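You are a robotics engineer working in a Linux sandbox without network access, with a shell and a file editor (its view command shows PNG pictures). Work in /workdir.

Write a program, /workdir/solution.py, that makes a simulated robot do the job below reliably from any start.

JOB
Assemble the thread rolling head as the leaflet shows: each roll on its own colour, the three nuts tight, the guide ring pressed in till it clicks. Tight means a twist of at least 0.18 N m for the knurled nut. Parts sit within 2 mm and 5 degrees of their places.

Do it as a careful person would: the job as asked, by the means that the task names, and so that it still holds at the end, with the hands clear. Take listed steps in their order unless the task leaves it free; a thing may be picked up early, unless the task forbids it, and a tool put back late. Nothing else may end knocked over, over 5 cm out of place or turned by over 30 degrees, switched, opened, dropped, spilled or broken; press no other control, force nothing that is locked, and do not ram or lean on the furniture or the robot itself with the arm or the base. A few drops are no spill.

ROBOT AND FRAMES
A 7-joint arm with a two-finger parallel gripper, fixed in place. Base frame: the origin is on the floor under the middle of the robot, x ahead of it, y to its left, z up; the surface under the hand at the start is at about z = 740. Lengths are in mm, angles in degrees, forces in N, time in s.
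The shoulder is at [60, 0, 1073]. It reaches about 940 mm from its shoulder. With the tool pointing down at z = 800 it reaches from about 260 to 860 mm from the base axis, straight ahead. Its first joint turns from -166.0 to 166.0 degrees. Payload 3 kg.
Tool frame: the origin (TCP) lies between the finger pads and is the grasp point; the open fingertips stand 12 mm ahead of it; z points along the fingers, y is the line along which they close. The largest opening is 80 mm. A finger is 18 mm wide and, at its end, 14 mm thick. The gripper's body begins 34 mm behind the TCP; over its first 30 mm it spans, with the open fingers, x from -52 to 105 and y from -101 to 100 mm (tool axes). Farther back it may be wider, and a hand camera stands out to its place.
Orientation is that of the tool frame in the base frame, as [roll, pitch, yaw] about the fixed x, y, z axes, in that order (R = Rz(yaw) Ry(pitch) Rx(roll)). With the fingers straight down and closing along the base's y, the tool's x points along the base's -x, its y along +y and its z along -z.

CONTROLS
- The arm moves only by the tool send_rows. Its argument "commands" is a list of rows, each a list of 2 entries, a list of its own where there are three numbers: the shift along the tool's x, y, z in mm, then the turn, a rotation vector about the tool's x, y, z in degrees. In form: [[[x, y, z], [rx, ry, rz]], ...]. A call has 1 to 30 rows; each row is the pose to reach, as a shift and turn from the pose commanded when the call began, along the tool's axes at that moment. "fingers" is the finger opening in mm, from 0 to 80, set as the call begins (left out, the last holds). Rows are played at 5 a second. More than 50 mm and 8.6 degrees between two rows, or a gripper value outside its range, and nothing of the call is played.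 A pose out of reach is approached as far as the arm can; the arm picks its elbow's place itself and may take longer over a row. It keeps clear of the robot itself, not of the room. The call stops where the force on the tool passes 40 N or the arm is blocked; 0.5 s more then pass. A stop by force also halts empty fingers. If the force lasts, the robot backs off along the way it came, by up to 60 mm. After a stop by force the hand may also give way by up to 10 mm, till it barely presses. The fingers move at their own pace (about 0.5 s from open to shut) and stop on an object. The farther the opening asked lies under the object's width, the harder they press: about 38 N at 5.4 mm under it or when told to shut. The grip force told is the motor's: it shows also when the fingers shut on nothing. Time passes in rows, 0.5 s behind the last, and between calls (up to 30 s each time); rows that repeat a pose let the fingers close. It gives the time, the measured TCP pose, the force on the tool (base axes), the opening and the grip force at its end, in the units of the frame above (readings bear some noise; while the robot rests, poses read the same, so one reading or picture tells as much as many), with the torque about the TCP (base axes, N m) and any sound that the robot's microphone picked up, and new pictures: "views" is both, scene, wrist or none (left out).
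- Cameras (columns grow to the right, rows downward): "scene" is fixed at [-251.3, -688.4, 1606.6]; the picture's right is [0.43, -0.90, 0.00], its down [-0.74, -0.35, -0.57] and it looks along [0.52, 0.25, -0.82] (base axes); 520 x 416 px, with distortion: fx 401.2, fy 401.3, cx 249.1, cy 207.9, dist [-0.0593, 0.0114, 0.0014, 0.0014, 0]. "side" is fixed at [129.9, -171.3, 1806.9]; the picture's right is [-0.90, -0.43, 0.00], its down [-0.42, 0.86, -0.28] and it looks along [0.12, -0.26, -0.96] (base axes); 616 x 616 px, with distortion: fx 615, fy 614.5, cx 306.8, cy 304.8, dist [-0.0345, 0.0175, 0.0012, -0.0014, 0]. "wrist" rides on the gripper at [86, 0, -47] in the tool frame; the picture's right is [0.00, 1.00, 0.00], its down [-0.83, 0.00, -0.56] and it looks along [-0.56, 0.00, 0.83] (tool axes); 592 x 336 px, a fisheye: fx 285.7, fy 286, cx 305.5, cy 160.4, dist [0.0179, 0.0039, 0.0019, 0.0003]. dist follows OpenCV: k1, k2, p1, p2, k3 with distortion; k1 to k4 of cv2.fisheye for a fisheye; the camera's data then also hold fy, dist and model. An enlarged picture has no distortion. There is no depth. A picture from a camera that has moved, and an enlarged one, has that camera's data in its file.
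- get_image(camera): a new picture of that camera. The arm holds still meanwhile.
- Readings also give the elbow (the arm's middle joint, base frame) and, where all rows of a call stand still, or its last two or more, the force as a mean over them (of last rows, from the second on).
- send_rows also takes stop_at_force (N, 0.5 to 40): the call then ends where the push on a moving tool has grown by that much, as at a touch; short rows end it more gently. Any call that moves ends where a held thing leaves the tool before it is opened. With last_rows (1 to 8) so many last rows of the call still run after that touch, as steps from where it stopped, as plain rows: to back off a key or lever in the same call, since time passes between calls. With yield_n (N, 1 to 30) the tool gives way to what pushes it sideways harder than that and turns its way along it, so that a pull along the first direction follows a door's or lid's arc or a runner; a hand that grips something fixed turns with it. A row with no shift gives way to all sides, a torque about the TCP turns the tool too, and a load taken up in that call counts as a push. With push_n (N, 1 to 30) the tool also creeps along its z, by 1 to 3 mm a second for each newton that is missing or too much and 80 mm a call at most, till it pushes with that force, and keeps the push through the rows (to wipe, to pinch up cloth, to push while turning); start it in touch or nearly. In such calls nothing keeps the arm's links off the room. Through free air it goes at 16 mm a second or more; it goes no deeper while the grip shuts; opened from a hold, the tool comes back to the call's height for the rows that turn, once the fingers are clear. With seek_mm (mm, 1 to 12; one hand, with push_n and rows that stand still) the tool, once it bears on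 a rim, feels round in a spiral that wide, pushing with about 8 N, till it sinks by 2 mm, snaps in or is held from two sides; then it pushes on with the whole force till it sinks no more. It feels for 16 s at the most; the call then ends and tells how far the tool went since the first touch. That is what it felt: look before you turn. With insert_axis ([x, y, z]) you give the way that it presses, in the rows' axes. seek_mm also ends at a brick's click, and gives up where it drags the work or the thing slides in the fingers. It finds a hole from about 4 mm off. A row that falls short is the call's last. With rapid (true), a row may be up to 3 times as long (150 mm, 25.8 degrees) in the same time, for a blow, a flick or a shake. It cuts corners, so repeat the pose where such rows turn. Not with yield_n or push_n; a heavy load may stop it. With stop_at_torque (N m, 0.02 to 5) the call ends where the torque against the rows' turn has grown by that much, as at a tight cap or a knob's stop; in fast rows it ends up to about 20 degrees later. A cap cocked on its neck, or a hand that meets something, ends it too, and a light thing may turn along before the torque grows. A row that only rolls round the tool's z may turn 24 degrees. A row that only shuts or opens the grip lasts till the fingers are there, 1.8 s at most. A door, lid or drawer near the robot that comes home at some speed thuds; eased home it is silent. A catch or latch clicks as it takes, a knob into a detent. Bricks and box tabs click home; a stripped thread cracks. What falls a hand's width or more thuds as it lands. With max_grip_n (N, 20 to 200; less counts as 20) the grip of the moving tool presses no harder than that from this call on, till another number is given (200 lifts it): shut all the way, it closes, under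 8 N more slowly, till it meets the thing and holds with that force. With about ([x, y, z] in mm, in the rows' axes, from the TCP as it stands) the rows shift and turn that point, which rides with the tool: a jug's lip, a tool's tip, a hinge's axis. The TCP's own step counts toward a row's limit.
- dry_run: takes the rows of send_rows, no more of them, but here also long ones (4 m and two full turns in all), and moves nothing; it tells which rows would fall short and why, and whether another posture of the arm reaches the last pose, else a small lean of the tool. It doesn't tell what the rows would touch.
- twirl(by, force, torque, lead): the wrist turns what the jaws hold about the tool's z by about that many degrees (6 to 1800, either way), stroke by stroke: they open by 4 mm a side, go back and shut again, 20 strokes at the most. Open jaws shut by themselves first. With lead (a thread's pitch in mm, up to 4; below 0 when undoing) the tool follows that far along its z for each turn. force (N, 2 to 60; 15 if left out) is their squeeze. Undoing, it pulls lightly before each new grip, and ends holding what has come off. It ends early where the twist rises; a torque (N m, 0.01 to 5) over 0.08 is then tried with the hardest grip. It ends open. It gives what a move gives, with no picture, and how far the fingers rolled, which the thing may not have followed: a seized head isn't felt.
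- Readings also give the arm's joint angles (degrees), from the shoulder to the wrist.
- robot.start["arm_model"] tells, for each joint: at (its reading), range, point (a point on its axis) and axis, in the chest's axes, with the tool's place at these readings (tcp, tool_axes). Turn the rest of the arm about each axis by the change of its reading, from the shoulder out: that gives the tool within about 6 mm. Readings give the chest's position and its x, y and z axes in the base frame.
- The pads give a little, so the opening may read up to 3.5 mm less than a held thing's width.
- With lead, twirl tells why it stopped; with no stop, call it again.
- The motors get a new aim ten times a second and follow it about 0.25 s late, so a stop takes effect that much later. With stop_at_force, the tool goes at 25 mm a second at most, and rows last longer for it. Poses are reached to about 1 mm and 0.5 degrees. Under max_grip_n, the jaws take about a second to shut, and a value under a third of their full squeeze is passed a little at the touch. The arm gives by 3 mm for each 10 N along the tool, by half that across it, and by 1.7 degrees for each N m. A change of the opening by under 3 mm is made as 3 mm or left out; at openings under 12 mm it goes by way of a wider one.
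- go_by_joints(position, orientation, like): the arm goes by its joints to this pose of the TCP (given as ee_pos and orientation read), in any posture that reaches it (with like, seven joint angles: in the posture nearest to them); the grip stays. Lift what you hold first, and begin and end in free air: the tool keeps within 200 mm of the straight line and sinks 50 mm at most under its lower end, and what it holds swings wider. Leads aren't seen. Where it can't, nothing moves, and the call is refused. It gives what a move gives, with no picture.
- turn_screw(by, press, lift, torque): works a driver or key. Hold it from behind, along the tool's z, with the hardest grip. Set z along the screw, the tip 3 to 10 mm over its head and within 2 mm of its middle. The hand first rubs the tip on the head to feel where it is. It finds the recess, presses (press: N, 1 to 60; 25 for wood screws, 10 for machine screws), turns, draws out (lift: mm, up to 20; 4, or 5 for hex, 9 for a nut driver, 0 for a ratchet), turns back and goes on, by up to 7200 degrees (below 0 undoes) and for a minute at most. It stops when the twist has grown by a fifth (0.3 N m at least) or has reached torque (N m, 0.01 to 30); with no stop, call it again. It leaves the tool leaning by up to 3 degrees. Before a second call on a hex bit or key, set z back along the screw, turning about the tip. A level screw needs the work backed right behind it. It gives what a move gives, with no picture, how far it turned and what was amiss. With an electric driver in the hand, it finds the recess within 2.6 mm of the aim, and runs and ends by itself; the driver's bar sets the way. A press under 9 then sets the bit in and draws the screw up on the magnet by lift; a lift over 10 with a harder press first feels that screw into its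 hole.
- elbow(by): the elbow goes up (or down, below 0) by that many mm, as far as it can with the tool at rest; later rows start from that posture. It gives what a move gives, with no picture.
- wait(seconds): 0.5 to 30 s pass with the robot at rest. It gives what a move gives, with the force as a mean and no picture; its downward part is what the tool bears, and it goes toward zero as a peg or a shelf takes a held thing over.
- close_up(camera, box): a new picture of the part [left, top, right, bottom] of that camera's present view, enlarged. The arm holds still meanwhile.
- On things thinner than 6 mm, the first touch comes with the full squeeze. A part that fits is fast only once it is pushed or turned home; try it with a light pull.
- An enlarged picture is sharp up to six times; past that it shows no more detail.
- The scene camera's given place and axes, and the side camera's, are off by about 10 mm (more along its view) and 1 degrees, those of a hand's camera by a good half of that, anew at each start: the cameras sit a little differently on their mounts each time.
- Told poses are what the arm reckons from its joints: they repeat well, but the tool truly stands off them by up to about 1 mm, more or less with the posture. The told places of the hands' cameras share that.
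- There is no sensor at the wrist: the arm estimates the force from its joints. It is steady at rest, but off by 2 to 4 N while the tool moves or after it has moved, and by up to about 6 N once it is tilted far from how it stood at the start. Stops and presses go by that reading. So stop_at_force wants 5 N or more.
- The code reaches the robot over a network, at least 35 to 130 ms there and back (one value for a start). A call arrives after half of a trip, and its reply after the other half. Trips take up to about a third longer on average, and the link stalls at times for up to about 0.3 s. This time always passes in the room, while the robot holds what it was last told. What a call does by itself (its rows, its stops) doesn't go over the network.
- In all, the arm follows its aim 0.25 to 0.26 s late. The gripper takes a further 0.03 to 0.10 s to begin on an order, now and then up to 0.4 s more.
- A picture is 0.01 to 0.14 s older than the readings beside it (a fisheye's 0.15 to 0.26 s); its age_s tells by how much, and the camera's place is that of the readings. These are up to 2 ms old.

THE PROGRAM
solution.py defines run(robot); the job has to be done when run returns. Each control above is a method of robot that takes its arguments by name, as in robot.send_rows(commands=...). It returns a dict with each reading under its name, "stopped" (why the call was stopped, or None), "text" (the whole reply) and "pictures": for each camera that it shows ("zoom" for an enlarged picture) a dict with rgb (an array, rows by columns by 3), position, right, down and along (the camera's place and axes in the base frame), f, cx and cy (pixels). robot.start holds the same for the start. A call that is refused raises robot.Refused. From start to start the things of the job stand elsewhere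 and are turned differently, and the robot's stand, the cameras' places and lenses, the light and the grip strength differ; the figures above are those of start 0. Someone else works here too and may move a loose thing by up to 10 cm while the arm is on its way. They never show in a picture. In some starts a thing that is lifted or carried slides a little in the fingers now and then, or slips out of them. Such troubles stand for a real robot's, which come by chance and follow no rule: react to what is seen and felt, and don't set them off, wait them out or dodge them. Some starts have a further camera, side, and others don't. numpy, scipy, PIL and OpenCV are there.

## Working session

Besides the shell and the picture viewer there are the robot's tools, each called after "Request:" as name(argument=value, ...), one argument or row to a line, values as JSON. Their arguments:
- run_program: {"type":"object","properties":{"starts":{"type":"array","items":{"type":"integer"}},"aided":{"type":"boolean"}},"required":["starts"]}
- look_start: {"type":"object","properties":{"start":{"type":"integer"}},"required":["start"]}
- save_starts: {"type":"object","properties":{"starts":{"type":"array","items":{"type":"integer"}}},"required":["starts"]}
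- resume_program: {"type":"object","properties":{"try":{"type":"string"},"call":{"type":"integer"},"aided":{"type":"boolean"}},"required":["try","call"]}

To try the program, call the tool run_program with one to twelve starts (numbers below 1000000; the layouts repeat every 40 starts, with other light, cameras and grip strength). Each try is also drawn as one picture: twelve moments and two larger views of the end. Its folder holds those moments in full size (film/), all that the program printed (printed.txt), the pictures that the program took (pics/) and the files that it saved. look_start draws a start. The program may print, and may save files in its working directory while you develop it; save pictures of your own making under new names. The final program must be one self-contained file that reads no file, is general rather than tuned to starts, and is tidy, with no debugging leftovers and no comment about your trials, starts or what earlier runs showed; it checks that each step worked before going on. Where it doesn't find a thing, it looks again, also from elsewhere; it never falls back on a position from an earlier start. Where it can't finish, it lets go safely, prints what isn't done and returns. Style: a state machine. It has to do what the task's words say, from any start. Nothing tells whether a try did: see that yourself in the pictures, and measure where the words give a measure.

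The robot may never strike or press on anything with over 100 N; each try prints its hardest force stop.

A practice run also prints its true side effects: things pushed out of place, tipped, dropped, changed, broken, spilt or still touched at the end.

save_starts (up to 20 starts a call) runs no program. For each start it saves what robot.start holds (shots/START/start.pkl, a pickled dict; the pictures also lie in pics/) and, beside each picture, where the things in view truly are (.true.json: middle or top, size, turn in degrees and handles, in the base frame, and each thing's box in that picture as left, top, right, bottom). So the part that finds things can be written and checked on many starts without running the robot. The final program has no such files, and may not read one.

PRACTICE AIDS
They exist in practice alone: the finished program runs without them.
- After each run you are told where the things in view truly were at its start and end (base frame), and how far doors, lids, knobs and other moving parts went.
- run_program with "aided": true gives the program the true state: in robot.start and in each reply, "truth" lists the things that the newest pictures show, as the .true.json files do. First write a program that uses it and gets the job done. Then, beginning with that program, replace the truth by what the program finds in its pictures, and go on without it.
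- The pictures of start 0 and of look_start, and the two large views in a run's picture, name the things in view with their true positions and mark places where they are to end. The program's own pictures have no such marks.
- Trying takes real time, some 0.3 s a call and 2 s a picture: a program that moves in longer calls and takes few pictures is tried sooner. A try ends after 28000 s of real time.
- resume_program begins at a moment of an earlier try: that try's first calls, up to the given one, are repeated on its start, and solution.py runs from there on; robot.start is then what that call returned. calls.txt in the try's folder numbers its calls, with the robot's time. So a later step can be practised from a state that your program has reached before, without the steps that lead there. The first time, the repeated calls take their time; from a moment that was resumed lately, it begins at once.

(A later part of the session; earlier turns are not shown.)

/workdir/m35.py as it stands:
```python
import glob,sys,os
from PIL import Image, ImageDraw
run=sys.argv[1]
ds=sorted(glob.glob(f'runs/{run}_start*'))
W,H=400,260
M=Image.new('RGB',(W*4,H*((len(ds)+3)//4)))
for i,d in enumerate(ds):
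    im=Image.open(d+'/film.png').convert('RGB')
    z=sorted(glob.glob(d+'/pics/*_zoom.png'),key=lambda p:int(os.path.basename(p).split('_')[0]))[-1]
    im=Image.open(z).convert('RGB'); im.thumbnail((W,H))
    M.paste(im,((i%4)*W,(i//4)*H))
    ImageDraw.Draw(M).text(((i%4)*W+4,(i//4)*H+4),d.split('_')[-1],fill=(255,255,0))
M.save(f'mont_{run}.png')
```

Request:
run_program(
  starts=[447,448,449,450,451,452,453,454,455,456,457,458],
)

```text
start 447: the program ran to its end; ended at 927 s after 490 calls; force stops 0; side effects: none; picture: runs/055_start447/film.png
truly, at the start (base frame, mm): roll spindle middle [429.0, 526.0, 763.0], turned -178.0 degrees; bronze bush middle [292.0, 389.0, 753.0], turned -177.0 degrees; red thread roll middle [396.0, 363.0, 753.0], turned -35.0 degrees; spacer sleeve middle [415.0, 189.0, 753.0], turned 129.0 degrees; roll spindle middle [364.0, 217.0, 763.0], turned 8.0 degrees; bronze bush middle [486.0, 483.0, 753.0], turned 161.0 degrees; yellow thread roll middle [327.0, 585.0, 753.0], turned 157.0 degrees; spacer sleeve middle [611.0, 336.0, 753.0], turned -67.0 degrees; roll spindle middle [474.0, 412.0, 763.0], turned -138.0 degrees; bronze bush middle [348.0, 273.0, 753.0], turned -140.0 degrees; blue thread roll middle [179.0, 448.0, 753.0], turned -11.0 degrees; spacer sleeve middle [571.0, -43.0, 753.0], turned 48.0 degrees; head plate middle [488.0, 88.0, 748.0], turned 24.0 degrees; knurled nut middle [806.0, 22.0, 748.0], turned 108.0 degrees; knurled nut middle [690.0, -84.0, 748.0], turned -118.0 degrees; knurled nut middle [704.0, 64.0, 748.0], turned -58.0 degrees
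truly, at the end (base frame, mm): roll spindle middle [515.0, 287.0, 819.0], turned 161.0 degrees; bronze bush middle [515.0, 287.0, 823.0], turned 148.0 degrees; red thread roll middle [500.0, 232.0, 823.0], turned 115.0 degrees; spacer sleeve middle [560.0, 292.0, 823.0], turned 144.0 degrees; roll spindle middle [500.0, 231.0, 819.0], turned -2.0 degrees; bronze bush middle [555.0, 246.0, 823.0], turned 142.0 degrees; yellow thread roll middle [515.0, 287.0, 823.0], turned 153.0 degrees; spacer sleeve middle [537.0, 205.0, 823.0], turned -13.0 degrees; roll spindle middle [555.0, 246.0, 820.0], turned -158.0 degrees; bronze bush middle [500.0, 232.0, 823.0], turned -75.0 degrees; blue thread roll middle [555.0, 246.0, 823.0], turned -60.0 degrees; spacer sleeve middle [473.0, 268.0, 823.0], turned -155.0 degrees; head plate middle [515.0, 257.0, 845.0], turned 75.0 degrees; knurled nut middle [560.0, 291.0, 852.0], turned 105.0 degrees; knurled nut middle [473.0, 268.0, 852.0], turned -131.0 degrees; knurled nut middle [537.0, 204.0, 852.0], turned -59.0 degrees
carry: stopped in row 10: the held thing left the tool; the commanded pose is now the measured one
carry: stopped in row 5: the held thing left the tool; the commanded pose is now the measured one
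The head is assembled.

start 448: the program ran to its end; ended at 898 s after 484 calls; force stops 0; side effects: none; picture: runs/055_start448/film.png
truly, at the start (base frame, mm): roll spindle middle [567.0, 493.0, 763.0], turned 158.0 degrees; bronze bush middle [421.0, 437.0, 753.0], turned -112.0 degrees; red thread roll middle [359.0, 561.0, 753.0], turned 42.0 degrees; spacer sleeve middle [502.0, 486.0, 753.0], turned 140.0 degrees; roll spindle middle [614.0, 470.0, 763.0], turned -119.0 degrees; bronze bush middle [341.0, 366.0, 753.0], turned 33.0 degrees; yellow thread roll middle [490.0, 308.0, 753.0], turned 49.0 degrees; spacer sleeve middle [823.0, 182.0, 753.0], turned 69.0 degrees; roll spindle middle [265.0, 597.0, 763.0], turned -13.0 degrees; bronze bush middle [425.0, 286.0, 753.0], turned 122.0 degrees; blue thread roll middle [635.0, 190.0, 753.0], turned -49.0 degrees; spacer sleeve middle [815.0, -44.0, 753.0], turned 31.0 degrees; head plate middle [823.0, 306.0, 748.0], turned -132.0 degrees; knurled nut middle [756.0, 62.0, 748.0], turned -152.0 degrees; knurled nut middle [555.0, 253.0, 748.0], turned -172.0 degrees; knurled nut middle [699.0, 249.0, 748.0], turned -86.0 degrees
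truly, at the end (base frame, mm): roll spindle middle [661.0, 352.0, 820.0], turned -127.0 degrees; bronze bush middle [661.0, 352.0, 823.0], turned -133.0 degrees; red thread roll middle [606.0, 337.0, 823.0], turned 42.0 degrees; spacer sleeve middle [643.0, 310.0, 823.0], turned 153.0 degrees; roll spindle middle [606.0, 337.0, 820.0], turned -159.0 degrees; bronze bush middle [621.0, 393.0, 823.0], turned 1.0 degrees; yellow thread roll middle [621.0, 394.0, 823.0], turned 91.0 degrees; spacer sleeve middle [666.0, 397.0, 823.0], turned -66.0 degrees; roll spindle middle [621.0, 393.0, 819.0], turned -47.0 degrees; bronze bush middle [606.0, 337.0, 823.0], turned 173.0 degrees; blue thread roll middle [661.0, 352.0, 823.0], turned -50.0 degrees; spacer sleeve middle [579.0, 374.0, 823.0], turned 1.0 degrees; head plate middle [631.0, 352.0, 845.0], turned -165.0 degrees; knurled nut middle [579.0, 374.0, 852.0], turned -171.0 degrees; knurled nut middle [643.0, 310.0, 852.0], turned 154.0 degrees; knurled nut middle [666.0, 397.0, 852.0], turned 175.0 degrees
approach: the spacer sleeve is not where it was
The head is assembled.

start 449: the program ran to its end; ended at 1001 s after 535 calls; force stops 0; side effects: none; picture: runs/055_start449/film.png
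truly, at the start (base frame, mm): roll spindle middle [282.0, 706.0, 763.0], turned -81.0 degrees; bronze bush middle [468.0, 598.0, 753.0], turned 120.0 degrees; red thread roll middle [197.0, 412.0, 753.0], turned 39.0 degrees; spacer sleeve middle [427.0, 625.0, 753.0], turned -81.0 degrees; roll spindle middle [368.0, 644.0, 763.0], turned -76.0 degrees; bronze bush middle [9.0, 766.0, 753.0], turned -69.0 degrees; yellow thread roll middle [-14.0, 663.0, 753.0], turned 79.0 degrees; spacer sleeve middle [535.0, 144.0, 753.0], turned -89.0 degrees; roll spindle middle [279.0, 769.0, 763.0], turned -155.0 degrees; bronze bush middle [87.0, 488.0, 753.0], turned -118.0 degrees; blue thread roll middle [140.0, 564.0, 753.0], turned 154.0 degrees; spacer sleeve middle [379.0, 306.0, 753.0], turned 15.0 degrees; head plate middle [468.0, 397.0, 748.0], turned -52.0 degrees; knurled nut middle [289.0, 357.0, 748.0], turned 70.0 degrees; knurled nut middle [363.0, 428.0, 748.0], turned -162.0 degrees; knurled nut middle [400.0, 169.0, 748.0], turned -166.0 degrees
truly, at the end (base frame, mm): roll spindle middle [343.0, 529.0, 819.0], turned -61.0 degrees; bronze bush middle [288.0, 514.0, 823.0], turned -152.0 degrees; red thread roll middle [288.0, 514.0, 823.0], turned 55.0 degrees; spacer sleeve middle [324.0, 487.0, 823.0], turned -57.0 degrees; roll spindle middle [288.0, 514.0, 820.0], turned 161.0 degrees; bronze bush middle [302.0, 569.0, 823.0], turned -138.0 degrees; yellow thread roll middle [302.0, 569.0, 823.0], turned 49.0 degrees; spacer sleeve middle [261.0, 551.0, 823.0], turned -139.0 degrees; roll spindle middle [302.0, 569.0, 820.0], turned 178.0 degrees; bronze bush middle [343.0, 529.0, 823.0], turned -123.0 degrees; blue thread roll middle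 [343.0, 529.0, 823.0], turned 95.0 degrees; spacer sleeve middle [348.0, 574.0, 823.0], turned -4.0 degrees; head plate middle [317.0, 544.0, 845.0], turned -45.0 degrees; knurled nut middle [325.0, 487.0, 852.0], turned 123.0 degrees; knurled nut middle [261.0, 551.0, 852.0], turned 79.0 degrees; knurled nut middle [348.0, 574.0, 852.0], turned -159.0 degrees
carry: stopped in row 4: the held thing left the tool; the commanded pose is now the measured one
relay: stopped in row 4: the held thing left the tool; the commanded pose is now the measured one
The head is assembled.

start 450: the program ran to its end; ended at 895 s after 466 calls; force stops 0; side effects: none; picture: runs/055_start450/film.png
truly, at the start (base frame, mm): roll spindle middle [482.0, 113.0, 763.0], turned 121.0 degrees; bronze bush middle [620.0, 239.0, 753.0], turned 25.0 degrees; red thread roll middle [495.0, 20.0, 753.0], turned 76.0 degrees; spacer sleeve middle [447.0, -293.0, 753.0], turned 47.0 degrees; roll spindle middle [681.0, 73.0, 763.0], turned -83.0 degrees; bronze bush middle [434.0, 11.0, 753.0], turned -19.0 degrees; yellow thread roll middle [364.0, 150.0, 753.0], turned -54.0 degrees; spacer sleeve middle [672.0, -544.0, 753.0], turned 62.0 degrees; roll spindle middle [681.0, -248.0, 763.0], turned -116.0 degrees; bronze bush middle [626.0, -75.0, 753.0], turned -37.0 degrees; blue thread roll middle [391.0, -165.0, 753.0], turned 83.0 degrees; spacer sleeve middle [504.0, -371.0, 753.0], turned 104.0 degrees; head plate middle [650.0, -431.0, 748.0], turned -7.0 degrees; knurled nut middle [368.0, -282.0, 748.0], turned -23.0 degrees; knurled nut middle [415.0, -438.0, 748.0], turned 154.0 degrees; knurled nut middle [358.0, -445.0, 748.0], turned -85.0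 degrees
truly, at the end (base frame, mm): roll spindle middle [567.0, -161.0, 820.0], turned 86.0 degrees; bronze bush middle [567.0, -161.0, 823.0], turned -19.0 degrees; red thread roll middle [517.0, -191.0, 823.0], turned 15.0 degrees; spacer sleeve middle [524.0, -235.0, 823.0], turned 92.0 degrees; roll spindle middle [567.0, -219.0, 820.0], turned -112.0 degrees; bronze bush middle [567.0, -218.0, 823.0], turned -39.0 degrees; yellow thread roll middle [567.0, -161.0, 823.0], turned -69.0 degrees; spacer sleeve middle [524.0, -144.0, 823.0], turned -176.0 degrees; roll spindle middle [517.0, -190.0, 819.0], turned 115.0 degrees; bronze bush middle [517.0, -190.0, 823.0], turned -14.0 degrees; blue thread roll middle [567.0, -219.0, 823.0], turned 88.0 degrees; spacer sleeve middle [602.0, -190.0, 823.0], turned 154.0 degrees; head plate middle [545.0, -182.0, 845.0], turned 30.0 degrees; knurled nut middle [524.0, -235.0, 852.0], turned -22.0 degrees; knurled nut middle [602.0, -190.0, 852.0], turned -81.0 degrees; knurled nut middle [524.0, -145.0, 852.0], turned -94.0 degrees
approach: the knurled nut is not where it was
The head is assembled.

start 451: the program ran to its end; ended at 790 s after 437 calls; force stops 0; side effects: none; picture: runs/055_start451/film.png
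truly, at the start (base frame, mm): roll spindle middle [239.0, 484.0, 763.0], turned -116.0 degrees; bronze bush middle [415.0, 528.0, 753.0], turned 66.0 degrees; red thread roll middle [286.0, 360.0, 753.0], turned -63.0 degrees; spacer sleeve middle [428.0, 206.0, 753.0], turned 66.0 degrees; roll spindle middle [207.0, 733.0, 763.0], turned 85.0 degrees; bronze bush middle [229.0, 634.0, 753.0], turned 168.0 degrees; yellow thread roll middle [212.0, 556.0, 753.0], turned -31.0 degrees; spacer sleeve middle [671.0, 182.0, 753.0], turned -142.0 degrees; roll spindle middle [281.0, 466.0, 763.0], turned -174.0 degrees; bronze bush middle [125.0, 699.0, 753.0], turned 76.0 degrees; blue thread roll middle [102.0, 548.0, 753.0], turned -65.0 degrees; spacer sleeve middle [369.0, 288.0, 753.0], turned -29.0 degrees; head plate middle [640.0, 319.0, 748.0], turned 102.0 degrees; knurled nut middle [522.0, 247.0, 748.0], turned -67.0 degrees; knurled nut middle [792.0, 110.0, 748.0], turned 90.0 degrees; knurled nut middle [668.0, 48.0, 748.0], turned -150.0 degrees
truly, at the end (base frame, mm): roll spindle middle [484.0, 388.0, 820.0], turned -141.0 degrees; bronze bush middle [429.0, 372.0, 823.0], turned -153.0 degrees; red thread roll middle [430.0, 372.0, 823.0], turned -38.0 degrees; spacer sleeve middle [489.0, 433.0, 823.0], turned 61.0 degrees; roll spindle middle [444.0, 428.0, 820.0], turned 55.0 degrees; bronze bush middle [484.0, 387.0, 823.0], turned 123.0 degrees; yellow thread roll middle [444.0, 427.0, 823.0], turned -31.0 degrees; spacer sleeve middle [402.0, 410.0, 823.0], turned -11.0 degrees; roll spindle middle [429.0, 373.0, 819.0], turned 146.0 degrees; bronze bush middle [444.0, 428.0, 823.0], turned 16.0 degrees; blue thread roll middle [484.0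, 388.0, 823.0], turned -124.0 degrees; spacer sleeve middle [466.0, 345.0, 823.0], turned 26.0 degrees; head plate middle [444.0, 399.0, 845.0], turned 75.0 degrees; knurled nut middle [466.0, 346.0, 852.0], turned -113.0 degrees; knurled nut middle [402.0, 409.0, 852.0], turned 73.0 degrees; knurled nut middle [489.0, 433.0, 852.0], turned -137.0 degrees
The head is assembled.

start 452: the program ran to its end; ended at 952 s after 521 calls; force stops 0; side effects: none; picture: runs/055_start452/film.png
truly, at the start (base frame, mm): roll spindle middle [637.0, -150.0, 763.0], turned -169.0 degrees; bronze bush middle [476.0, 236.0, 753.0], turned -160.0 degrees; red thread roll middle [405.0, -271.0, 753.0], turned -70.0 degrees; spacer sleeve middle [377.0, -216.0, 753.0], turned 77.0 degrees; roll spindle middle [552.0, -1.0, 763.0], turned 129.0 degrees; bronze bush middle [674.0, -200.0, 753.0], turned 63.0 degrees; yellow thread roll middle [714.0, 34.0, 753.0], turned 66.0 degrees; spacer sleeve middle [449.0, -142.0, 753.0], turned 151.0 degrees; roll spindle middle [770.0, 56.0, 763.0], turned -147.0 degrees; bronze bush middle [449.0, -76.0, 753.0], turned 170.0 degrees; blue thread roll middle [475.0, 82.0, 753.0], turned -100.0 degrees; spacer sleeve middle [359.0, -486.0, 753.0], turned 54.0 degrees; head plate middle [573.0, -370.0, 748.0], turned 63.0 degrees; knurled nut middle [456.0, -401.0, 748.0], turned 78.0 degrees; knurled nut middle [411.0, -546.0, 748.0], turned 23.0 degrees; knurled nut middle [389.0, -647.0, 748.0], turned -127.0 degrees
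truly, at the end (base frame, mm): roll spindle middle [517.0, -190.0, 819.0], turned 171.0 degrees; bronze bush middle [566.0, -161.0, 823.0], turned -75.0 degrees; red thread roll middle [517.0, -190.0, 823.0], turned -101.0 degrees; spacer sleeve middle [602.0, -190.0, 823.0], turned 93.0 degrees; roll spindle middle [567.0, -219.0, 819.0], turned 104.0 degrees; bronze bush middle [517.0, -190.0, 823.0], turned -53.0 degrees; yellow thread roll middle [566.0, -161.0, 823.0], turned 125.0 degrees; spacer sleeve middle [524.0, -235.0, 823.0], turned -170.0 degrees; roll spindle middle [567.0, -161.0, 819.0], turned -115.0 degrees; bronze bush middle [567.0, -219.0, 823.0], turned -174.0 degrees; blue thread roll middle [567.0, -219.0, 823.0], turned -130.0 degrees; spacer sleeve middle [524.0, -145.0, 823.0], turned 45.0 degrees; head plate middle [546.0, -182.0, 845.0], turned 30.0 degrees; knurled nut middle [524.0, -235.0, 852.0], turned 89.0 degrees; knurled nut middle [602.0, -190.0, 852.0], turned 37.0 degrees; knurled nut middle [524.0, -145.0, 852.0], turned -122.0 degrees
carry: stopped in row 4: the held thing left the tool; the commanded pose is now the measured one
approach: the yellow thread roll is not where it was
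The head is assembled.

start 453: the program ran to its end; ended at 888 s after 465 calls; force stops 0; side effects: none; picture: runs/055_start453/film.png
truly, at the start (base frame, mm): roll spindle middle [567.0, 512.0, 763.0], turned -64.0 degrees; bronze bush middle [627.0, 315.0, 753.0], turned 51.0 degrees; red thread roll middle [354.0, 435.0, 753.0], turned -135.0 degrees; spacer sleeve middle [663.0, 46.0, 753.0], turned 29.0 degrees; roll spindle middle [394.0, 723.0, 763.0], turned 76.0 degrees; bronze bush middle [404.0, 641.0, 753.0], turned 29.0 degrees; yellow thread roll middle [203.0, 545.0, 753.0], turned 81.0 degrees; spacer sleeve middle [434.0, 228.0, 753.0], turned 106.0 degrees; roll spindle middle [471.0, 205.0, 763.0], turned 95.0 degrees; bronze bush middle [340.0, 375.0, 753.0], turned 26.0 degrees; blue thread roll middle [499.0, 95.0, 753.0], turned -168.0 degrees; spacer sleeve middle [706.0, 85.0, 753.0], turned 68.0 degrees; head plate middle [607.0, 207.0, 748.0], turned 136.0 degrees; knurled nut middle [766.0, 217.0, 748.0], turned 61.0 degrees; knurled nut middle [701.0, 10.0, 748.0], turned -33.0 degrees; knurled nut middle [624.0, -3.0, 748.0], turned 49.0 degrees
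truly, at the end (base frame, mm): roll spindle middle [520.0, 352.0, 820.0], turned -34.0 degrees; bronze bush middle [464.0, 338.0, 823.0], turned 31.0 degrees; red thread roll middle [465.0, 338.0, 823.0], turned -60.0 degrees; spacer sleeve middle [438.0, 374.0, 823.0], turned 19.0 degrees; roll spindle middle [479.0, 393.0, 819.0], turned 34.0 degrees; bronze bush middle [479.0, 393.0, 823.0], turned -7.0 degrees; yellow thread roll middle [478.0, 393.0, 823.0], turned 88.0 degrees; spacer sleeve middle [501.0, 311.0, 823.0], turned 160.0 degrees; roll spindle middle [464.0, 338.0, 819.0], turned 100.0 degrees; bronze bush middle [520.0, 352.0, 823.0], turned 41.0 degrees; blue thread roll middle [520.0, 352.0, 823.0], turned -153.0 degrees; spacer sleeve middle [524.0, 397.0, 823.0], turned 88.0 degrees; head plate middle [489.0, 353.0, 845.0], turned -165.0 degrees; knurled nut middle [501.0, 310.0, 852.0], turned 57.0 degrees; knurled nut middle [438.0, 374.0, 852.0], turned -42.0 degrees; knurled nut middle [525.0, 397.0, 852.0], turned 53.0 degrees
approach: the yellow thread roll is not where it was
The head is assembled.

start 454: the program ran to its end; ended at 1034 s after 532 calls; force stops 0; side effects: none; picture: runs/055_start454/film.png
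truly, at the start (base frame, mm): roll spindle middle [623.0, 425.0, 763.0], turned -141.0 degrees; bronze bush middle [780.0, 121.0, 753.0], turned 44.0 degrees; red thread roll middle [784.0, 284.0, 753.0], turned -8.0 degrees; spacer sleeve middle [579.0, -174.0, 753.0], turned -115.0 degrees; roll spindle middle [650.0, 523.0, 763.0], turned -90.0 degrees; bronze bush middle [472.0, 338.0, 753.0], turned -5.0 degrees; yellow thread roll middle [520.0, 468.0, 753.0], turned 179.0 degrees; spacer sleeve middle [524.0, -285.0, 753.0], turned 29.0 degrees; roll spindle middle [839.0, 368.0, 763.0], turned 158.0 degrees; bronze bush middle [486.0, 229.0, 753.0], turned -46.0 degrees; blue thread roll middle [799.0, 188.0, 753.0], turned -107.0 degrees; spacer sleeve middle [605.0, -16.0, 753.0], turned 97.0 degrees; head plate middle [497.0, 79.0, 748.0], turned -89.0 degrees; knurled nut middle [548.0, -49.0, 748.0], turned -139.0 degrees; knurled nut middle [652.0, -35.0, 748.0], turned -12.0 degrees; knurled nut middle [780.0, -289.0, 748.0], turned 30.0 degrees
truly, at the end (base frame, mm): roll spindle middle [617.0, 110.0, 820.0], turned -166.0 degrees; bronze bush middle [617.0, 110.0, 823.0], turned 26.0 degrees; red thread roll middle [617.0, 110.0, 823.0], turned 7.0 degrees; roll spindle middle [667.0, 139.0, 820.0], turned 48.0 degrees; bronze bush middle [667.0, 139.0, 823.0], turned -66.0 degrees; yellow thread roll middle [667.0, 139.0, 823.0], turned 164.0 degrees; spacer sleeve middle [624.0, 156.0, 823.0], turned 159.0 degrees; roll spindle middle [667.0, 82.0, 820.0], turned -31.0 degrees; bronze bush middle [667.0, 82.0, 823.0], turned -43.0 degrees; blue thread roll middle [667.0, 82.0, 823.0], turned 23.0 degrees; spacer sleeve middle [624.0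, 65.0, 823.0], turned 87.0 degrees; head plate middle [659.0, 110.0, 845.0], turned -90.0 degrees; knurled nut middle [702.0, 110.0, 852.0], turned -153.0 degrees; knurled nut middle [624.0, 65.0, 852.0], turned -72.0 degrees; knurled nut middle [624.0, 155.0, 852.0], turned 70.0 degrees; flanged guide ring middle [651.0, 110.0, 854.0], turned -92.0 degrees
carry: stopped in row 10: the held thing left the tool; the commanded pose is now the measured one
carry: stopped in row 12: the held thing left the tool; the commanded pose is now the measured one
approach: the blue thread roll is not where it was
The head is assembled.

start 455: the program ran to its end; ended at 845 s after 454 calls; force stops 0; side effects: none; picture: runs/055_start455/film.png
truly, at the start (base frame, mm): roll spindle middle [273.0, 371.0, 763.0], turned 123.0 degrees; bronze bush middle [583.0, 399.0, 753.0], turned -171.0 degrees; red thread roll middle [360.0, 361.0, 753.0], turned 84.0 degrees; spacer sleeve middle [466.0, 143.0, 753.0], turned -28.0 degrees; roll spindle middle [295.0, 434.0, 763.0], turned -159.0 degrees; bronze bush middle [294.0, 502.0, 753.0], turned -83.0 degrees; yellow thread roll middle [158.0, 437.0, 753.0], turned -118.0 degrees; spacer sleeve middle [474.0, 82.0, 753.0], turned -19.0 degrees; roll spindle middle [434.0, 335.0, 763.0], turned 61.0 degrees; bronze bush middle [181.0, 562.0, 753.0], turned 62.0 degrees; blue thread roll middle [322.0, 225.0, 753.0], turned 163.0 degrees; spacer sleeve middle [472.0, 21.0, 753.0], turned -118.0 degrees; head plate middle [667.0, 95.0, 748.0], turned 92.0 degrees; knurled nut middle [718.0, -87.0, 748.0], turned -117.0 degrees; knurled nut middle [811.0, 146.0, 748.0], turned 108.0 degrees; knurled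 nut middle [559.0, -64.0, 748.0], turned 77.0 degrees
truly, at the end (base frame, mm): roll spindle middle [555.0, 246.0, 820.0], turned 89.0 degrees; bronze bush middle [500.0, 231.0, 823.0], turned -90.0 degrees; red thread roll middle [500.0, 231.0, 823.0], turned 94.0 degrees; spacer sleeve middle [537.0, 204.0, 823.0], turned 37.0 degrees; roll spindle middle [515.0, 287.0, 819.0], turned 171.0 degrees; bronze bush middle [555.0, 246.0, 823.0], turned -118.0 degrees; yellow thread roll middle [515.0, 287.0, 823.0], turned -123.0 degrees; spacer sleeve middle [561.0, 291.0, 823.0], turned -3.0 degrees; roll spindle middle [500.0, 231.0, 820.0], turned 118.0 degrees; bronze bush middle [515.0, 287.0, 823.0], turned 7.0 degrees; blue thread roll middle [555.0, 246.0, 823.0], turned 148.0 degrees; spacer sleeve middle [474.0, 268.0, 823.0], turned -157.0 degrees; head plate middle [515.0, 257.0, 845.0], turned 75.0 degrees; knurled nut middle [473.0, 268.0, 852.0], turned -120.0 degrees; knurled nut middle [537.0, 204.0, 852.0], turned 106.0 degrees; knurled nut middle [560.0, 291.0, 852.0], turned 89.0 degrees
The head is assembled.

start 456: the program ran to its end; ended at 1369 s after 665 calls; force stops 0; side effects: head nut0 on the floor; picture: runs/055_start456/film.png
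truly, at the start (base frame, mm): roll spindle middle [564.0, 517.0, 763.0], turned 47.0 degrees; bronze bush middle [384.0, 382.0, 753.0], turned 80.0 degrees; red thread roll middle [370.0, 481.0, 753.0], turned 133.0 degrees; spacer sleeve middle [847.0, 133.0, 753.0], turned 169.0 degrees; roll spindle middle [448.0, 294.0, 763.0], turned -168.0 degrees; bronze bush middle [499.0, 285.0, 753.0], turned -22.0 degrees; yellow thread roll middle [301.0, 523.0, 753.0], turned -140.0 degrees; spacer sleeve middle [637.0, 311.0, 753.0], turned -141.0 degrees; roll spindle middle [607.0, 531.0, 763.0], turned -28.0 degrees; bronze bush middle [235.0, 467.0, 753.0], turned -75.0 degrees; blue thread roll middle [444.0, 187.0, 753.0], turned -111.0 degrees; spacer sleeve middle [632.0, 54.0, 753.0], turned -162.0 degrees; head plate middle [577.0, 228.0, 748.0], turned 44.0 degrees; knurled nut middle [702.0, 160.0, 748.0], turned -170.0 degrees; knurled nut middle [726.0, 96.0, 748.0], turned 2.0 degrees; knurled nut middle [879.0, 190.0, 748.0], turned -41.0 degrees
truly, at the end (base frame, mm): roll spindle middle [555.0, 387.0, 819.0], turned -113.0 degrees; bronze bush middle [555.0, 387.0, 823.0], turned 120.0 degrees; red thread roll middle [499.0, 373.0, 823.0], turned 108.0 degrees; spacer sleeve middle [473.0, 410.0, 823.0], turned 103.0 degrees; roll spindle middle [500.0, 373.0, 819.0], turned -163.0 degrees; bronze bush middle [500.0, 373.0, 823.0], turned -113.0 degrees; yellow thread roll middle [514.0, 428.0, 823.0], turned -145.0 degrees; spacer sleeve middle [536.0, 346.0, 823.0], turned -176.0 degrees; roll spindle middle [515.0, 428.0, 819.0], turned 22.0 degrees; bronze bush middle [515.0, 428.0, 823.0], turned -120.0 degrees; blue thread roll middle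 [555.0, 388.0, 823.0], turned -111.0 degrees; spacer sleeve middle [560.0, 433.0, 823.0], turned -142.0 degrees; head plate middle [515.0, 398.0, 845.0], turned 75.0 degrees; knurled nut middle [383.0, -106.0, 8.0], turned -47.0 degrees; knurled nut middle [537.0, 346.0, 852.0], turned 103.0 degrees; knurled nut middle [560.0, 433.0, 852.0], turned -59.0 degrees
carry: stopped in row 12: the held thing left the tool; the commanded pose is now the measured one
check: the knurled nut is not in its place
search: no knurled nut is seen
search: no knurled nut is seen
search: no knurled nut is seen
Not done; still to be fitted: knurled nut, guide ring

start 457: the program ran to its end; ended at 894 s after 481 calls; force stops 1, the hardest at 40 N; side effects: none; picture: runs/055_start457/film.png
truly, at the start (base frame, mm): roll spindle middle [493.0, -170.0, 763.0], turned 93.0 degrees; bronze bush middle [358.0, -212.0, 753.0], turned -101.0 degrees; red thread roll middle [408.0, -43.0, 753.0], turned -7.0 degrees; spacer sleeve middle [204.0, -237.0, 753.0], turned -66.0 degrees; roll spindle middle [423.0, -379.0, 763.0], turned -44.0 degrees; bronze bush middle [357.0, -298.0, 753.0], turned -44.0 degrees; yellow thread roll middle [274.0, -189.0, 753.0], turned -89.0 degrees; spacer sleeve middle [-87.0, -600.0, 753.0], turned 63.0 degrees; roll spindle middle [241.0, -269.0, 763.0], turned 166.0 degrees; bronze bush middle [329.0, -259.0, 753.0], turned -163.0 degrees; blue thread roll middle [130.0, -437.0, 753.0], turned -87.0 degrees; spacer sleeve middle [138.0, -275.0, 753.0], turned 135.0 degrees; head plate middle [166.0, -615.0, 748.0], turned 56.0 degrees; knurled nut middle [181.0, -302.0, 748.0], turned -108.0 degrees; knurled nut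 middle [121.0, -738.0, 748.0], turned 83.0 degrees; knurled nut middle [-9.0, -615.0, 748.0], turned 49.0 degrees
truly, at the end (base frame, mm): roll spindle middle [322.0, -409.0, 819.0], turned 59.0 degrees; bronze bush middle [322.0, -409.0, 823.0], turned -131.0 degrees; red thread roll middle [266.0, -394.0, 823.0], turned -6.0 degrees; spacer sleeve middle [239.0, -431.0, 823.0], turned -34.0 degrees; roll spindle middle [267.0, -394.0, 820.0], turned 42.0 degrees; bronze bush middle [267.0, -394.0, 823.0], turned 91.0 degrees; yellow thread roll middle [321.0, -409.0, 823.0], turned -82.0 degrees; spacer sleeve middle [303.0, -367.0, 823.0], turned 42.0 degrees; roll spindle middle [282.0, -449.0, 820.0], turned 161.0 degrees; bronze bush middle [281.0, -449.0, 823.0], turned -144.0 degrees; blue thread roll middle [281.0, -449.0, 823.0], turned -102.0 degrees; spacer sleeve middle [327.0, -454.0, 823.0], turned 122.0 degrees; head plate middle [281.0, -419.0, 845.0], turned 105.0 degrees; knurled nut middle [240.0, -431.0, 852.0], turned -124.0 degrees; knurled nut middle [303.0, -367.0, 852.0], turned 66.0 degrees; knurled nut middle [327.0, -454.0, 852.0], turned 58.0 degrees
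The head is assembled.

start 458: the program ran to its end; ended at 831 s after 457 calls; force stops 0; side effects: none; picture: runs/055_start458/film.png
truly, at the start (base frame, mm): roll spindle middle [423.0, 560.0, 763.0], turned -24.0 degrees; bronze bush middle [355.0, 599.0, 753.0], turned 98.0 degrees; red thread roll middle [525.0, 469.0, 753.0], turned -81.0 degrees; spacer sleeve middle [367.0, 445.0, 753.0], turned 119.0 degrees; roll spindle middle [707.0, 547.0, 763.0], turned 131.0 degrees; bronze bush middle [439.0, 510.0, 753.0], turned 91.0 degrees; yellow thread roll middle [527.0, 586.0, 753.0], turned 9.0 degrees; spacer sleeve middle [362.0, 147.0, 753.0], turned -50.0 degrees; roll spindle middle [412.0, 316.0, 763.0], turned -78.0 degrees; bronze bush middle [380.0, 384.0, 753.0], turned -25.0 degrees; blue thread roll middle [691.0, 482.0, 753.0], turned -93.0 degrees; spacer sleeve middle [454.0, 122.0, 753.0], turned -107.0 degrees; head plate middle [639.0, 153.0, 748.0], turned -57.0 degrees; knurled nut middle [604.0, 11.0, 748.0], turned -23.0 degrees; knurled nut middle [498.0, 191.0, 748.0], turned 24.0 degrees; knurled nut middle [751.0, -5.0, 748.0], turned -4.0 degrees
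truly, at the end (base frame, mm): roll spindle middle [566.0, 281.0, 819.0], turned -49.0 degrees; bronze bush middle [566.0, 339.0, 823.0], turned 13.0 degrees; red thread roll middle [517.0, 310.0, 823.0], turned -75.0 degrees; spacer sleeve middle [603.0, 310.0, 823.0], turned 44.0 degrees; roll spindle middle [567.0, 339.0, 819.0], turned 117.0 degrees; bronze bush middle [566.0, 281.0, 823.0], turned 76.0 degrees; yellow thread roll middle [566.0, 339.0, 823.0], turned -11.0 degrees; spacer sleeve middle [524.0, 356.0, 823.0], turned 24.0 degrees; roll spindle middle [517.0, 310.0, 819.0], turned -28.0 degrees; bronze bush middle [517.0, 310.0, 823.0], turned -60.0 degrees; blue thread roll middle [566.0, 281.0, 823.0], turned -150.0 degrees; spacer sleeve middle [524.0, 265.0, 823.0], turned -87.0 degrees; head plate middle [559.0, 310.0, 845.0], turned -90.0 degrees; knurled nut middle [602.0, 310.0, 852.0], turned -23.0 degrees; knurled nut middle [524.0, 265.0, 852.0], turned -20.0 degrees; knurled nut middle [524.0, 355.0, 852.0], turned 17.0 degrees
The head is assembled.
```

```bash
cd /workdir; cmp solution.py final_5.py; python3 m35.py 055; cat sheet.py; ls runs/055_start456/pics | wc -l; awk '{print}' runs/055_start456/calls.txt | sed -n 395,470p | awk '{printf "%s:%s:%s  ", $1,$2,$4} END{print ""}'; ls runs/055_start456/pics | grep png | tr '\n' ' '
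```

```text
import sys,glob,os,json
from PIL import Image, ImageDraw
run,a,b=sys.argv[1],int(sys.argv[2]),int(sys.argv[3])
fs=[f for f in sorted(glob.glob(f'runs/{run}/pics/*_zoom.png')) if a<=int(os.path.basename(f)[:3])<=b]
W=6;s=260
im=Image.new('RGB',(W*s,((len(fs)+W-1)//W)*s))
for i,f in enumerate(fs):
    p=Image.open(f).convert('RGB');p.thumbnail((s,s))
    d=ImageDraw.Draw(p);j=json.load(open(f[:-4]+'.json'))
    d.text((3,3),os.path.basename(f)[:3]+' '+str([round(x) for x in j.get('position',[0,0,0])]),fill=(255,255,0))
    im.paste(p,((i%W)*s,(i//W)*s))
im.save('sheet.png');print(len(fs))
338
395:768.9:send_rows  396:769.9:send_rows  397:774.6:send_rows  398:774.7:close_up  399:777.1:send_rows  400:778.6:send_rows  401:779.4:send_rows  402:780.7:send_rows  403:782.0:send_rows  404:784.0:send_rows  405:784.9:send_rows  406:785.9:send_rows  407:788.6:send_rows  408:790.6:send_rows  409:793.4:send_rows  410:794.4:send_rows  411:795.5:send_rows  412:798.3:send_rows  413:800.2:send_rows  414:803.0:send_rows  415:803.9:send_rows  416:804.9:send_rows  417:807.6:send_rows  418:809.6:send_rows  419:812.4:send_rows  420:813.3:send_rows  421:814.2:send_rows  422:817.0:send_rows  423:819.0:send_rows  424:821.7:send_rows  425:822.7:send_rows  426:823.6:send_rows  427:826.4:send_rows  428:828.1:send_rows  429:830.8:send_rows  430:831.8:send_rows  431:832.7:send_rows  432:835.5:send_rows  433:837.5:send_rows  434:840.3:send_rows  435:841.2:send_rows  436:842.2:send_rows  437:844.9:send_rows  438:846.7:send_rows  439:849.5:send_rows  440:850.4:send_rows  441:851.4:send_rows  442:854.2:send_rows  443:856.4:send_rows  444:859.1:send_rows  445:860.1:send_rows  446:861.0:send_rows  447:863.8:send_rows  448:865.4:send_rows  449:868.1:send_rows  450:869.0:send_rows  451:870.0:send_rows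  452:873.0:send_rows  453:877.8:send_rows  454:879.4:send_rows  455:880.9:send_rows  456:881.9:send_rows  457:882.8:send_rows  458:883.9:send_rows  459:888.7:send_rows  460:889.6:send_rows  461:890.8:send_rows  462:890.8:close_up  463:895.5:send_rows  464:900.0:send_rows  465:901.2:send_rows  466:901.2:close_up  467:906.1:send_rows  468:906.1:close_up  469:910.8:send_rows  470:910.9:close_up  
000_scene.png 000_side.png 000_wrist.png 002_zoom.png 005_zoom.png 009_zoom.png 013_zoom.png 017_zoom.png 021_zoom.png 023_zoom.png 026_zoom.png 028_zoom.png 031_zoom.png 037_zoom.png 044_zoom.png 048_zoom.png 056_zoom.png 062_zoom.png 065_zoom.png 071_zoom.png 078_zoom.png 082_zoom.png 096_zoom.png 102_zoom.png 109_zoom.png 113_zoom.png 120_zoom.png 127_zoom.png 129_zoom.png 135_zoom.png 141_zoom.png 144_zoom.png 149_zoom.png 156_zoom.png 158_zoom.png 165_zoom.png 172_zoom.png 174_zoom.png 179_zoom.png 185_zoom.png 187_zoom.png 193_zoom.png 199_zoom.png 203_zoom.png 210_zoom.png 217_zoom.png 220_zoom.png 230_zoom.png 237_zoom.png 243_zoom.png 246_zoom.png 252_zoom.png 258_zoom.png 260_zoom.png 269_zoom.png 272_zoom.png 275_zoom.png 278_zoom.png 280_zoom.png 282_zoom.png 284_zoom.png 289_zoom.png 291_zoom.png 294_zoom.png 297_zoom.png 300_zoom.png 302_zoom.png 304_zoom.png 306_zoom.png 308_zoom.png 311_zoom.png 315_zoom.png 317_zoom.png 319_zoom.png 325_zoom.png 327_zoom.png 331_zoom.png 333_zoom.png 335_zoom.png 337_zoom.png 340_zoom.png 342_zoom.png 346_zoom.png 349_zoom.png 355_zoom.png 428_zoom.png 431_zoom.png 441_zoom.png 447_zoom.png 513_zoom.png 517_zoom.png 520_zoom.png 522_zoom.png 524_zoom.png 527_zoom.png 530_zoom.png 533_zoom.png 536_zoom.png 539_zoom.png 541_zoom.png 543_zoom.png 545_zoom.png 547_zoom.png 549_zoom.png 551_zoom.png 553_zoom.png 556_zoom.png 559_zoom.png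 562_zoom.png 564_zoom.png 566_zoom.png 568_zoom.png 571_zoom.png 573_zoom.png 575_zoom.png 577_zoom.png 580_zoom.png 582_zoom.png 585_zoom.png 589_zoom.png 592_zoom.png 594_zoom.png 596_zoom.png 599_zoom.png 601_zoom.png 603_zoom.png 605_zoom.png 607_zoom.png 609_zoom.png 612_zoom.png 616_zoom.png 618_zoom.png 620_zoom.png 626_zoom.png 633_zoom.png 636_zoom.png 638_zoom.png 640_zoom.png 642_zoom.png 648_zoom.png 652_zoom.png 654_zoom.png 657_zoom.png 663_zoom.png 665_zoom.png 667_zoom.png 670_zoom.png 672_zoom.png 676_zoom.png 678_zoom.png 680_zoom.png 683_zoom.png 686_zoom.png 689_zoom.png 691_zoom.png 693_zoom.png 695_zoom.png 697_zoom.png 699_zoom.png 703_zoom.png 706_zoom.png 708_zoom.png 710_zoom.png 712_zoom.png 714_zoom.png 717_zoom.png 719_zoom.png 721_zoom.png 723_zoom.png 
```

View /workdir/mont_055.png

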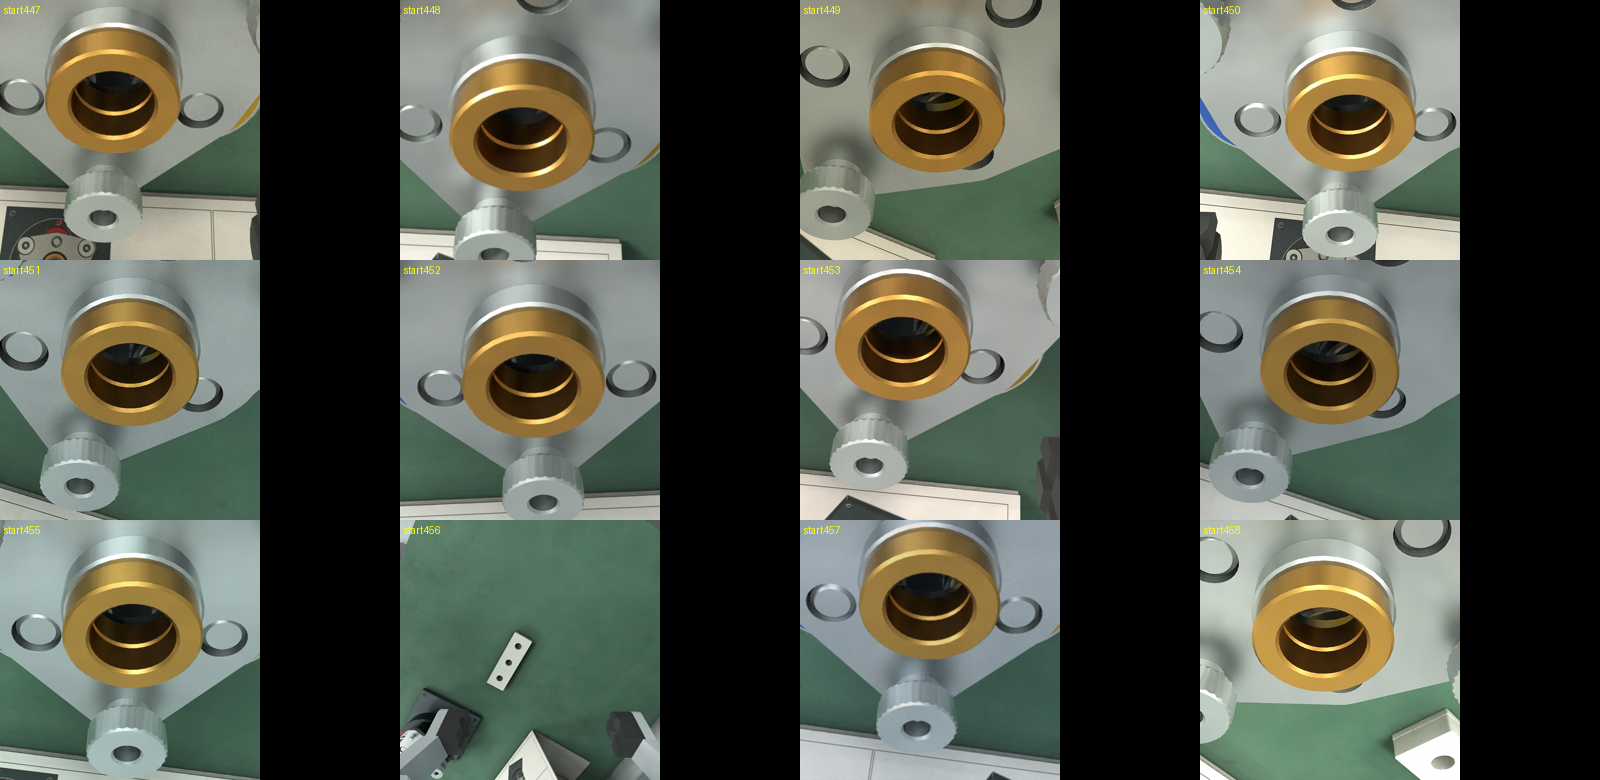

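View /workdir/runs/055_start456/film.png

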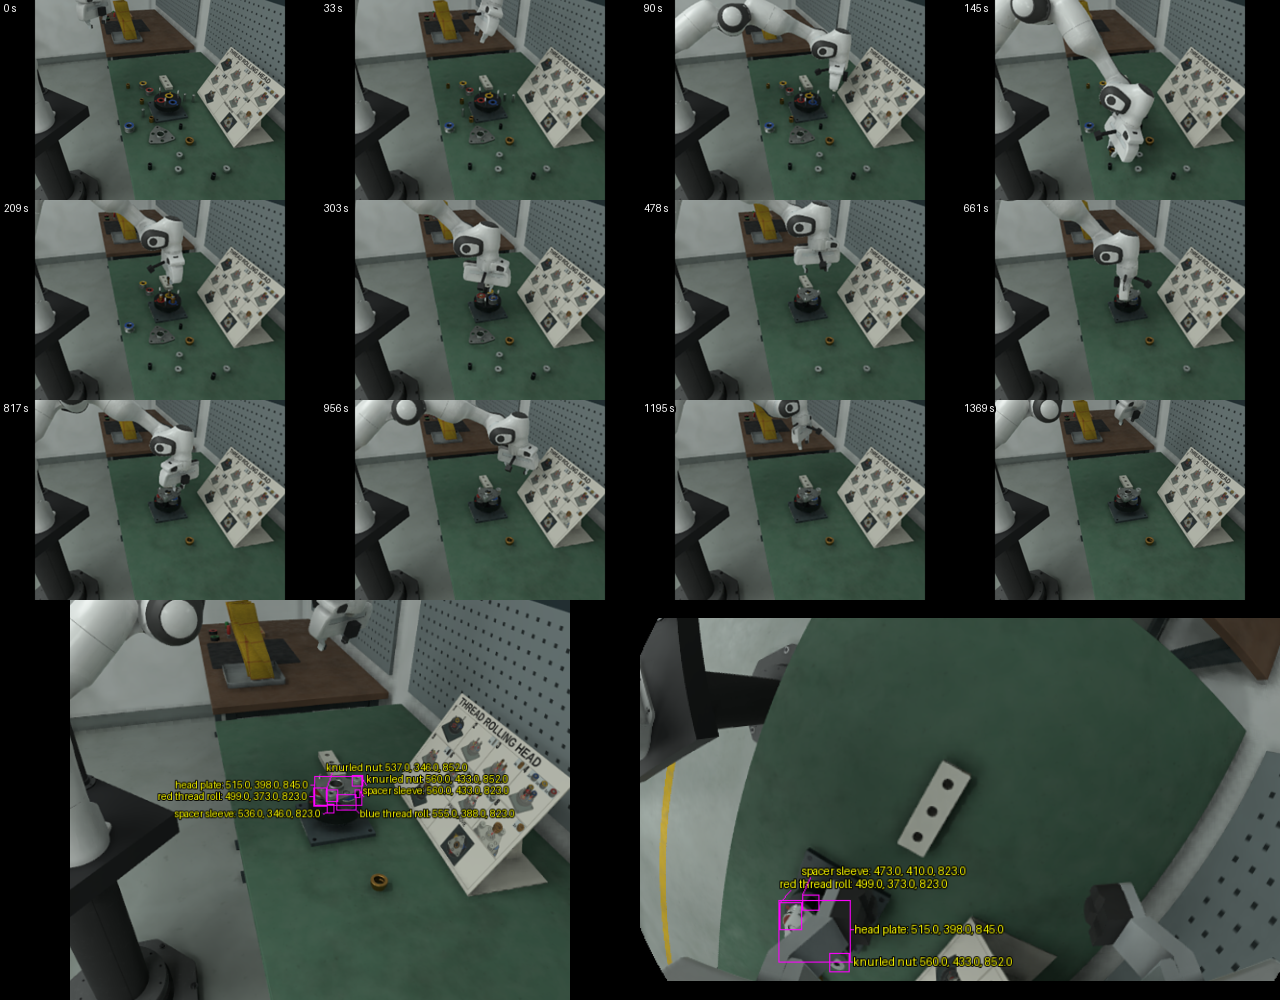

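```bash
cd /workdir && python3 sheet.py 055_start456 252 300; cmp solution.py final_5.py && echo same; grep -nE "open\(|pickle|truth|start[0-9]|run [0-9]|TODO|debug|report" solution.py; python3 -c "import ast;ast.parse(open('solution.py').read());print('parses')"; grep -c "left the tool" runs/055_start*/printed.txt | awk -F: '{s+=$2} END{print s" slips"}'
```

```text
15
same
parses
8 slips
```

View /workdir/sheet.png

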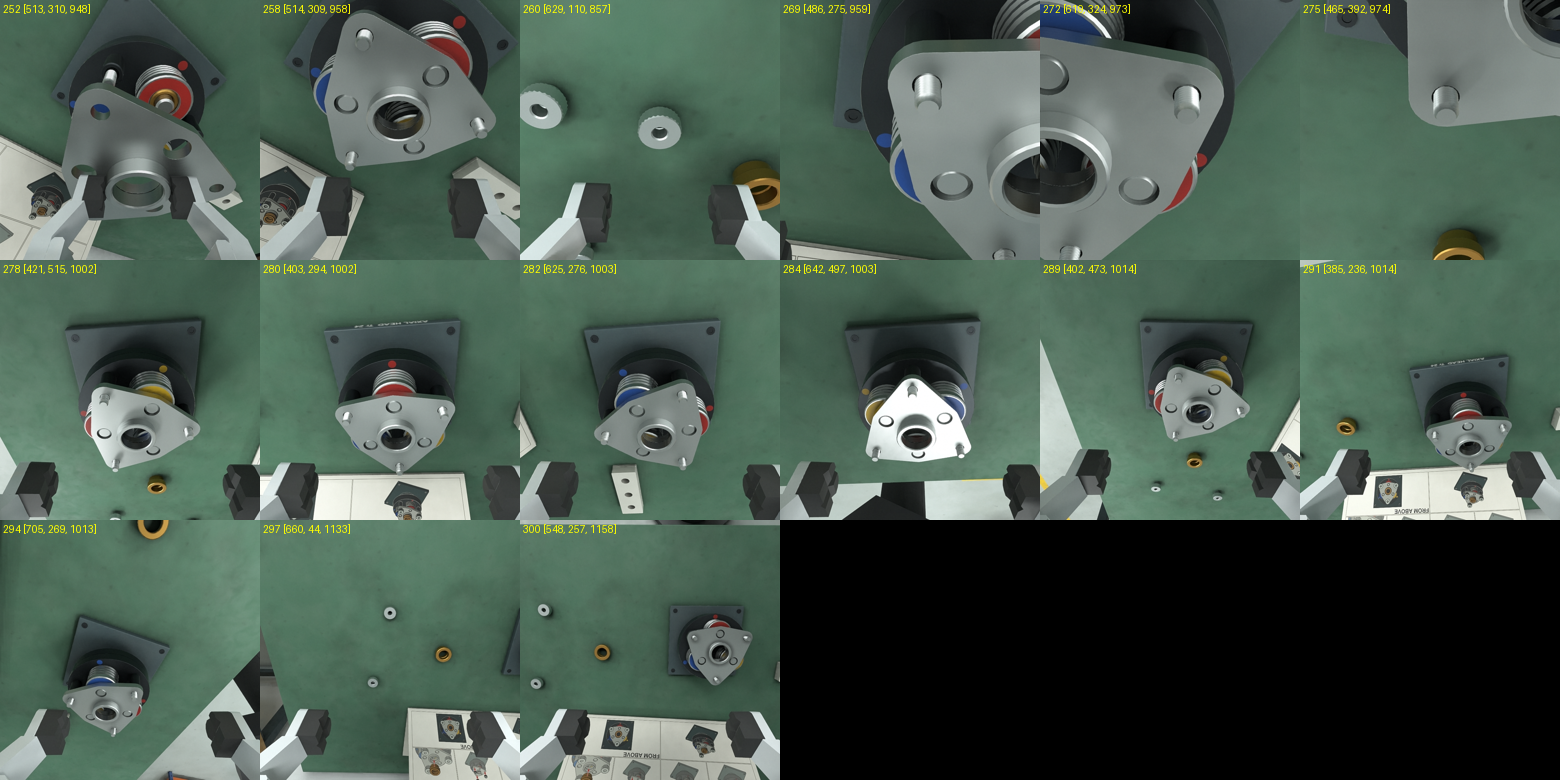

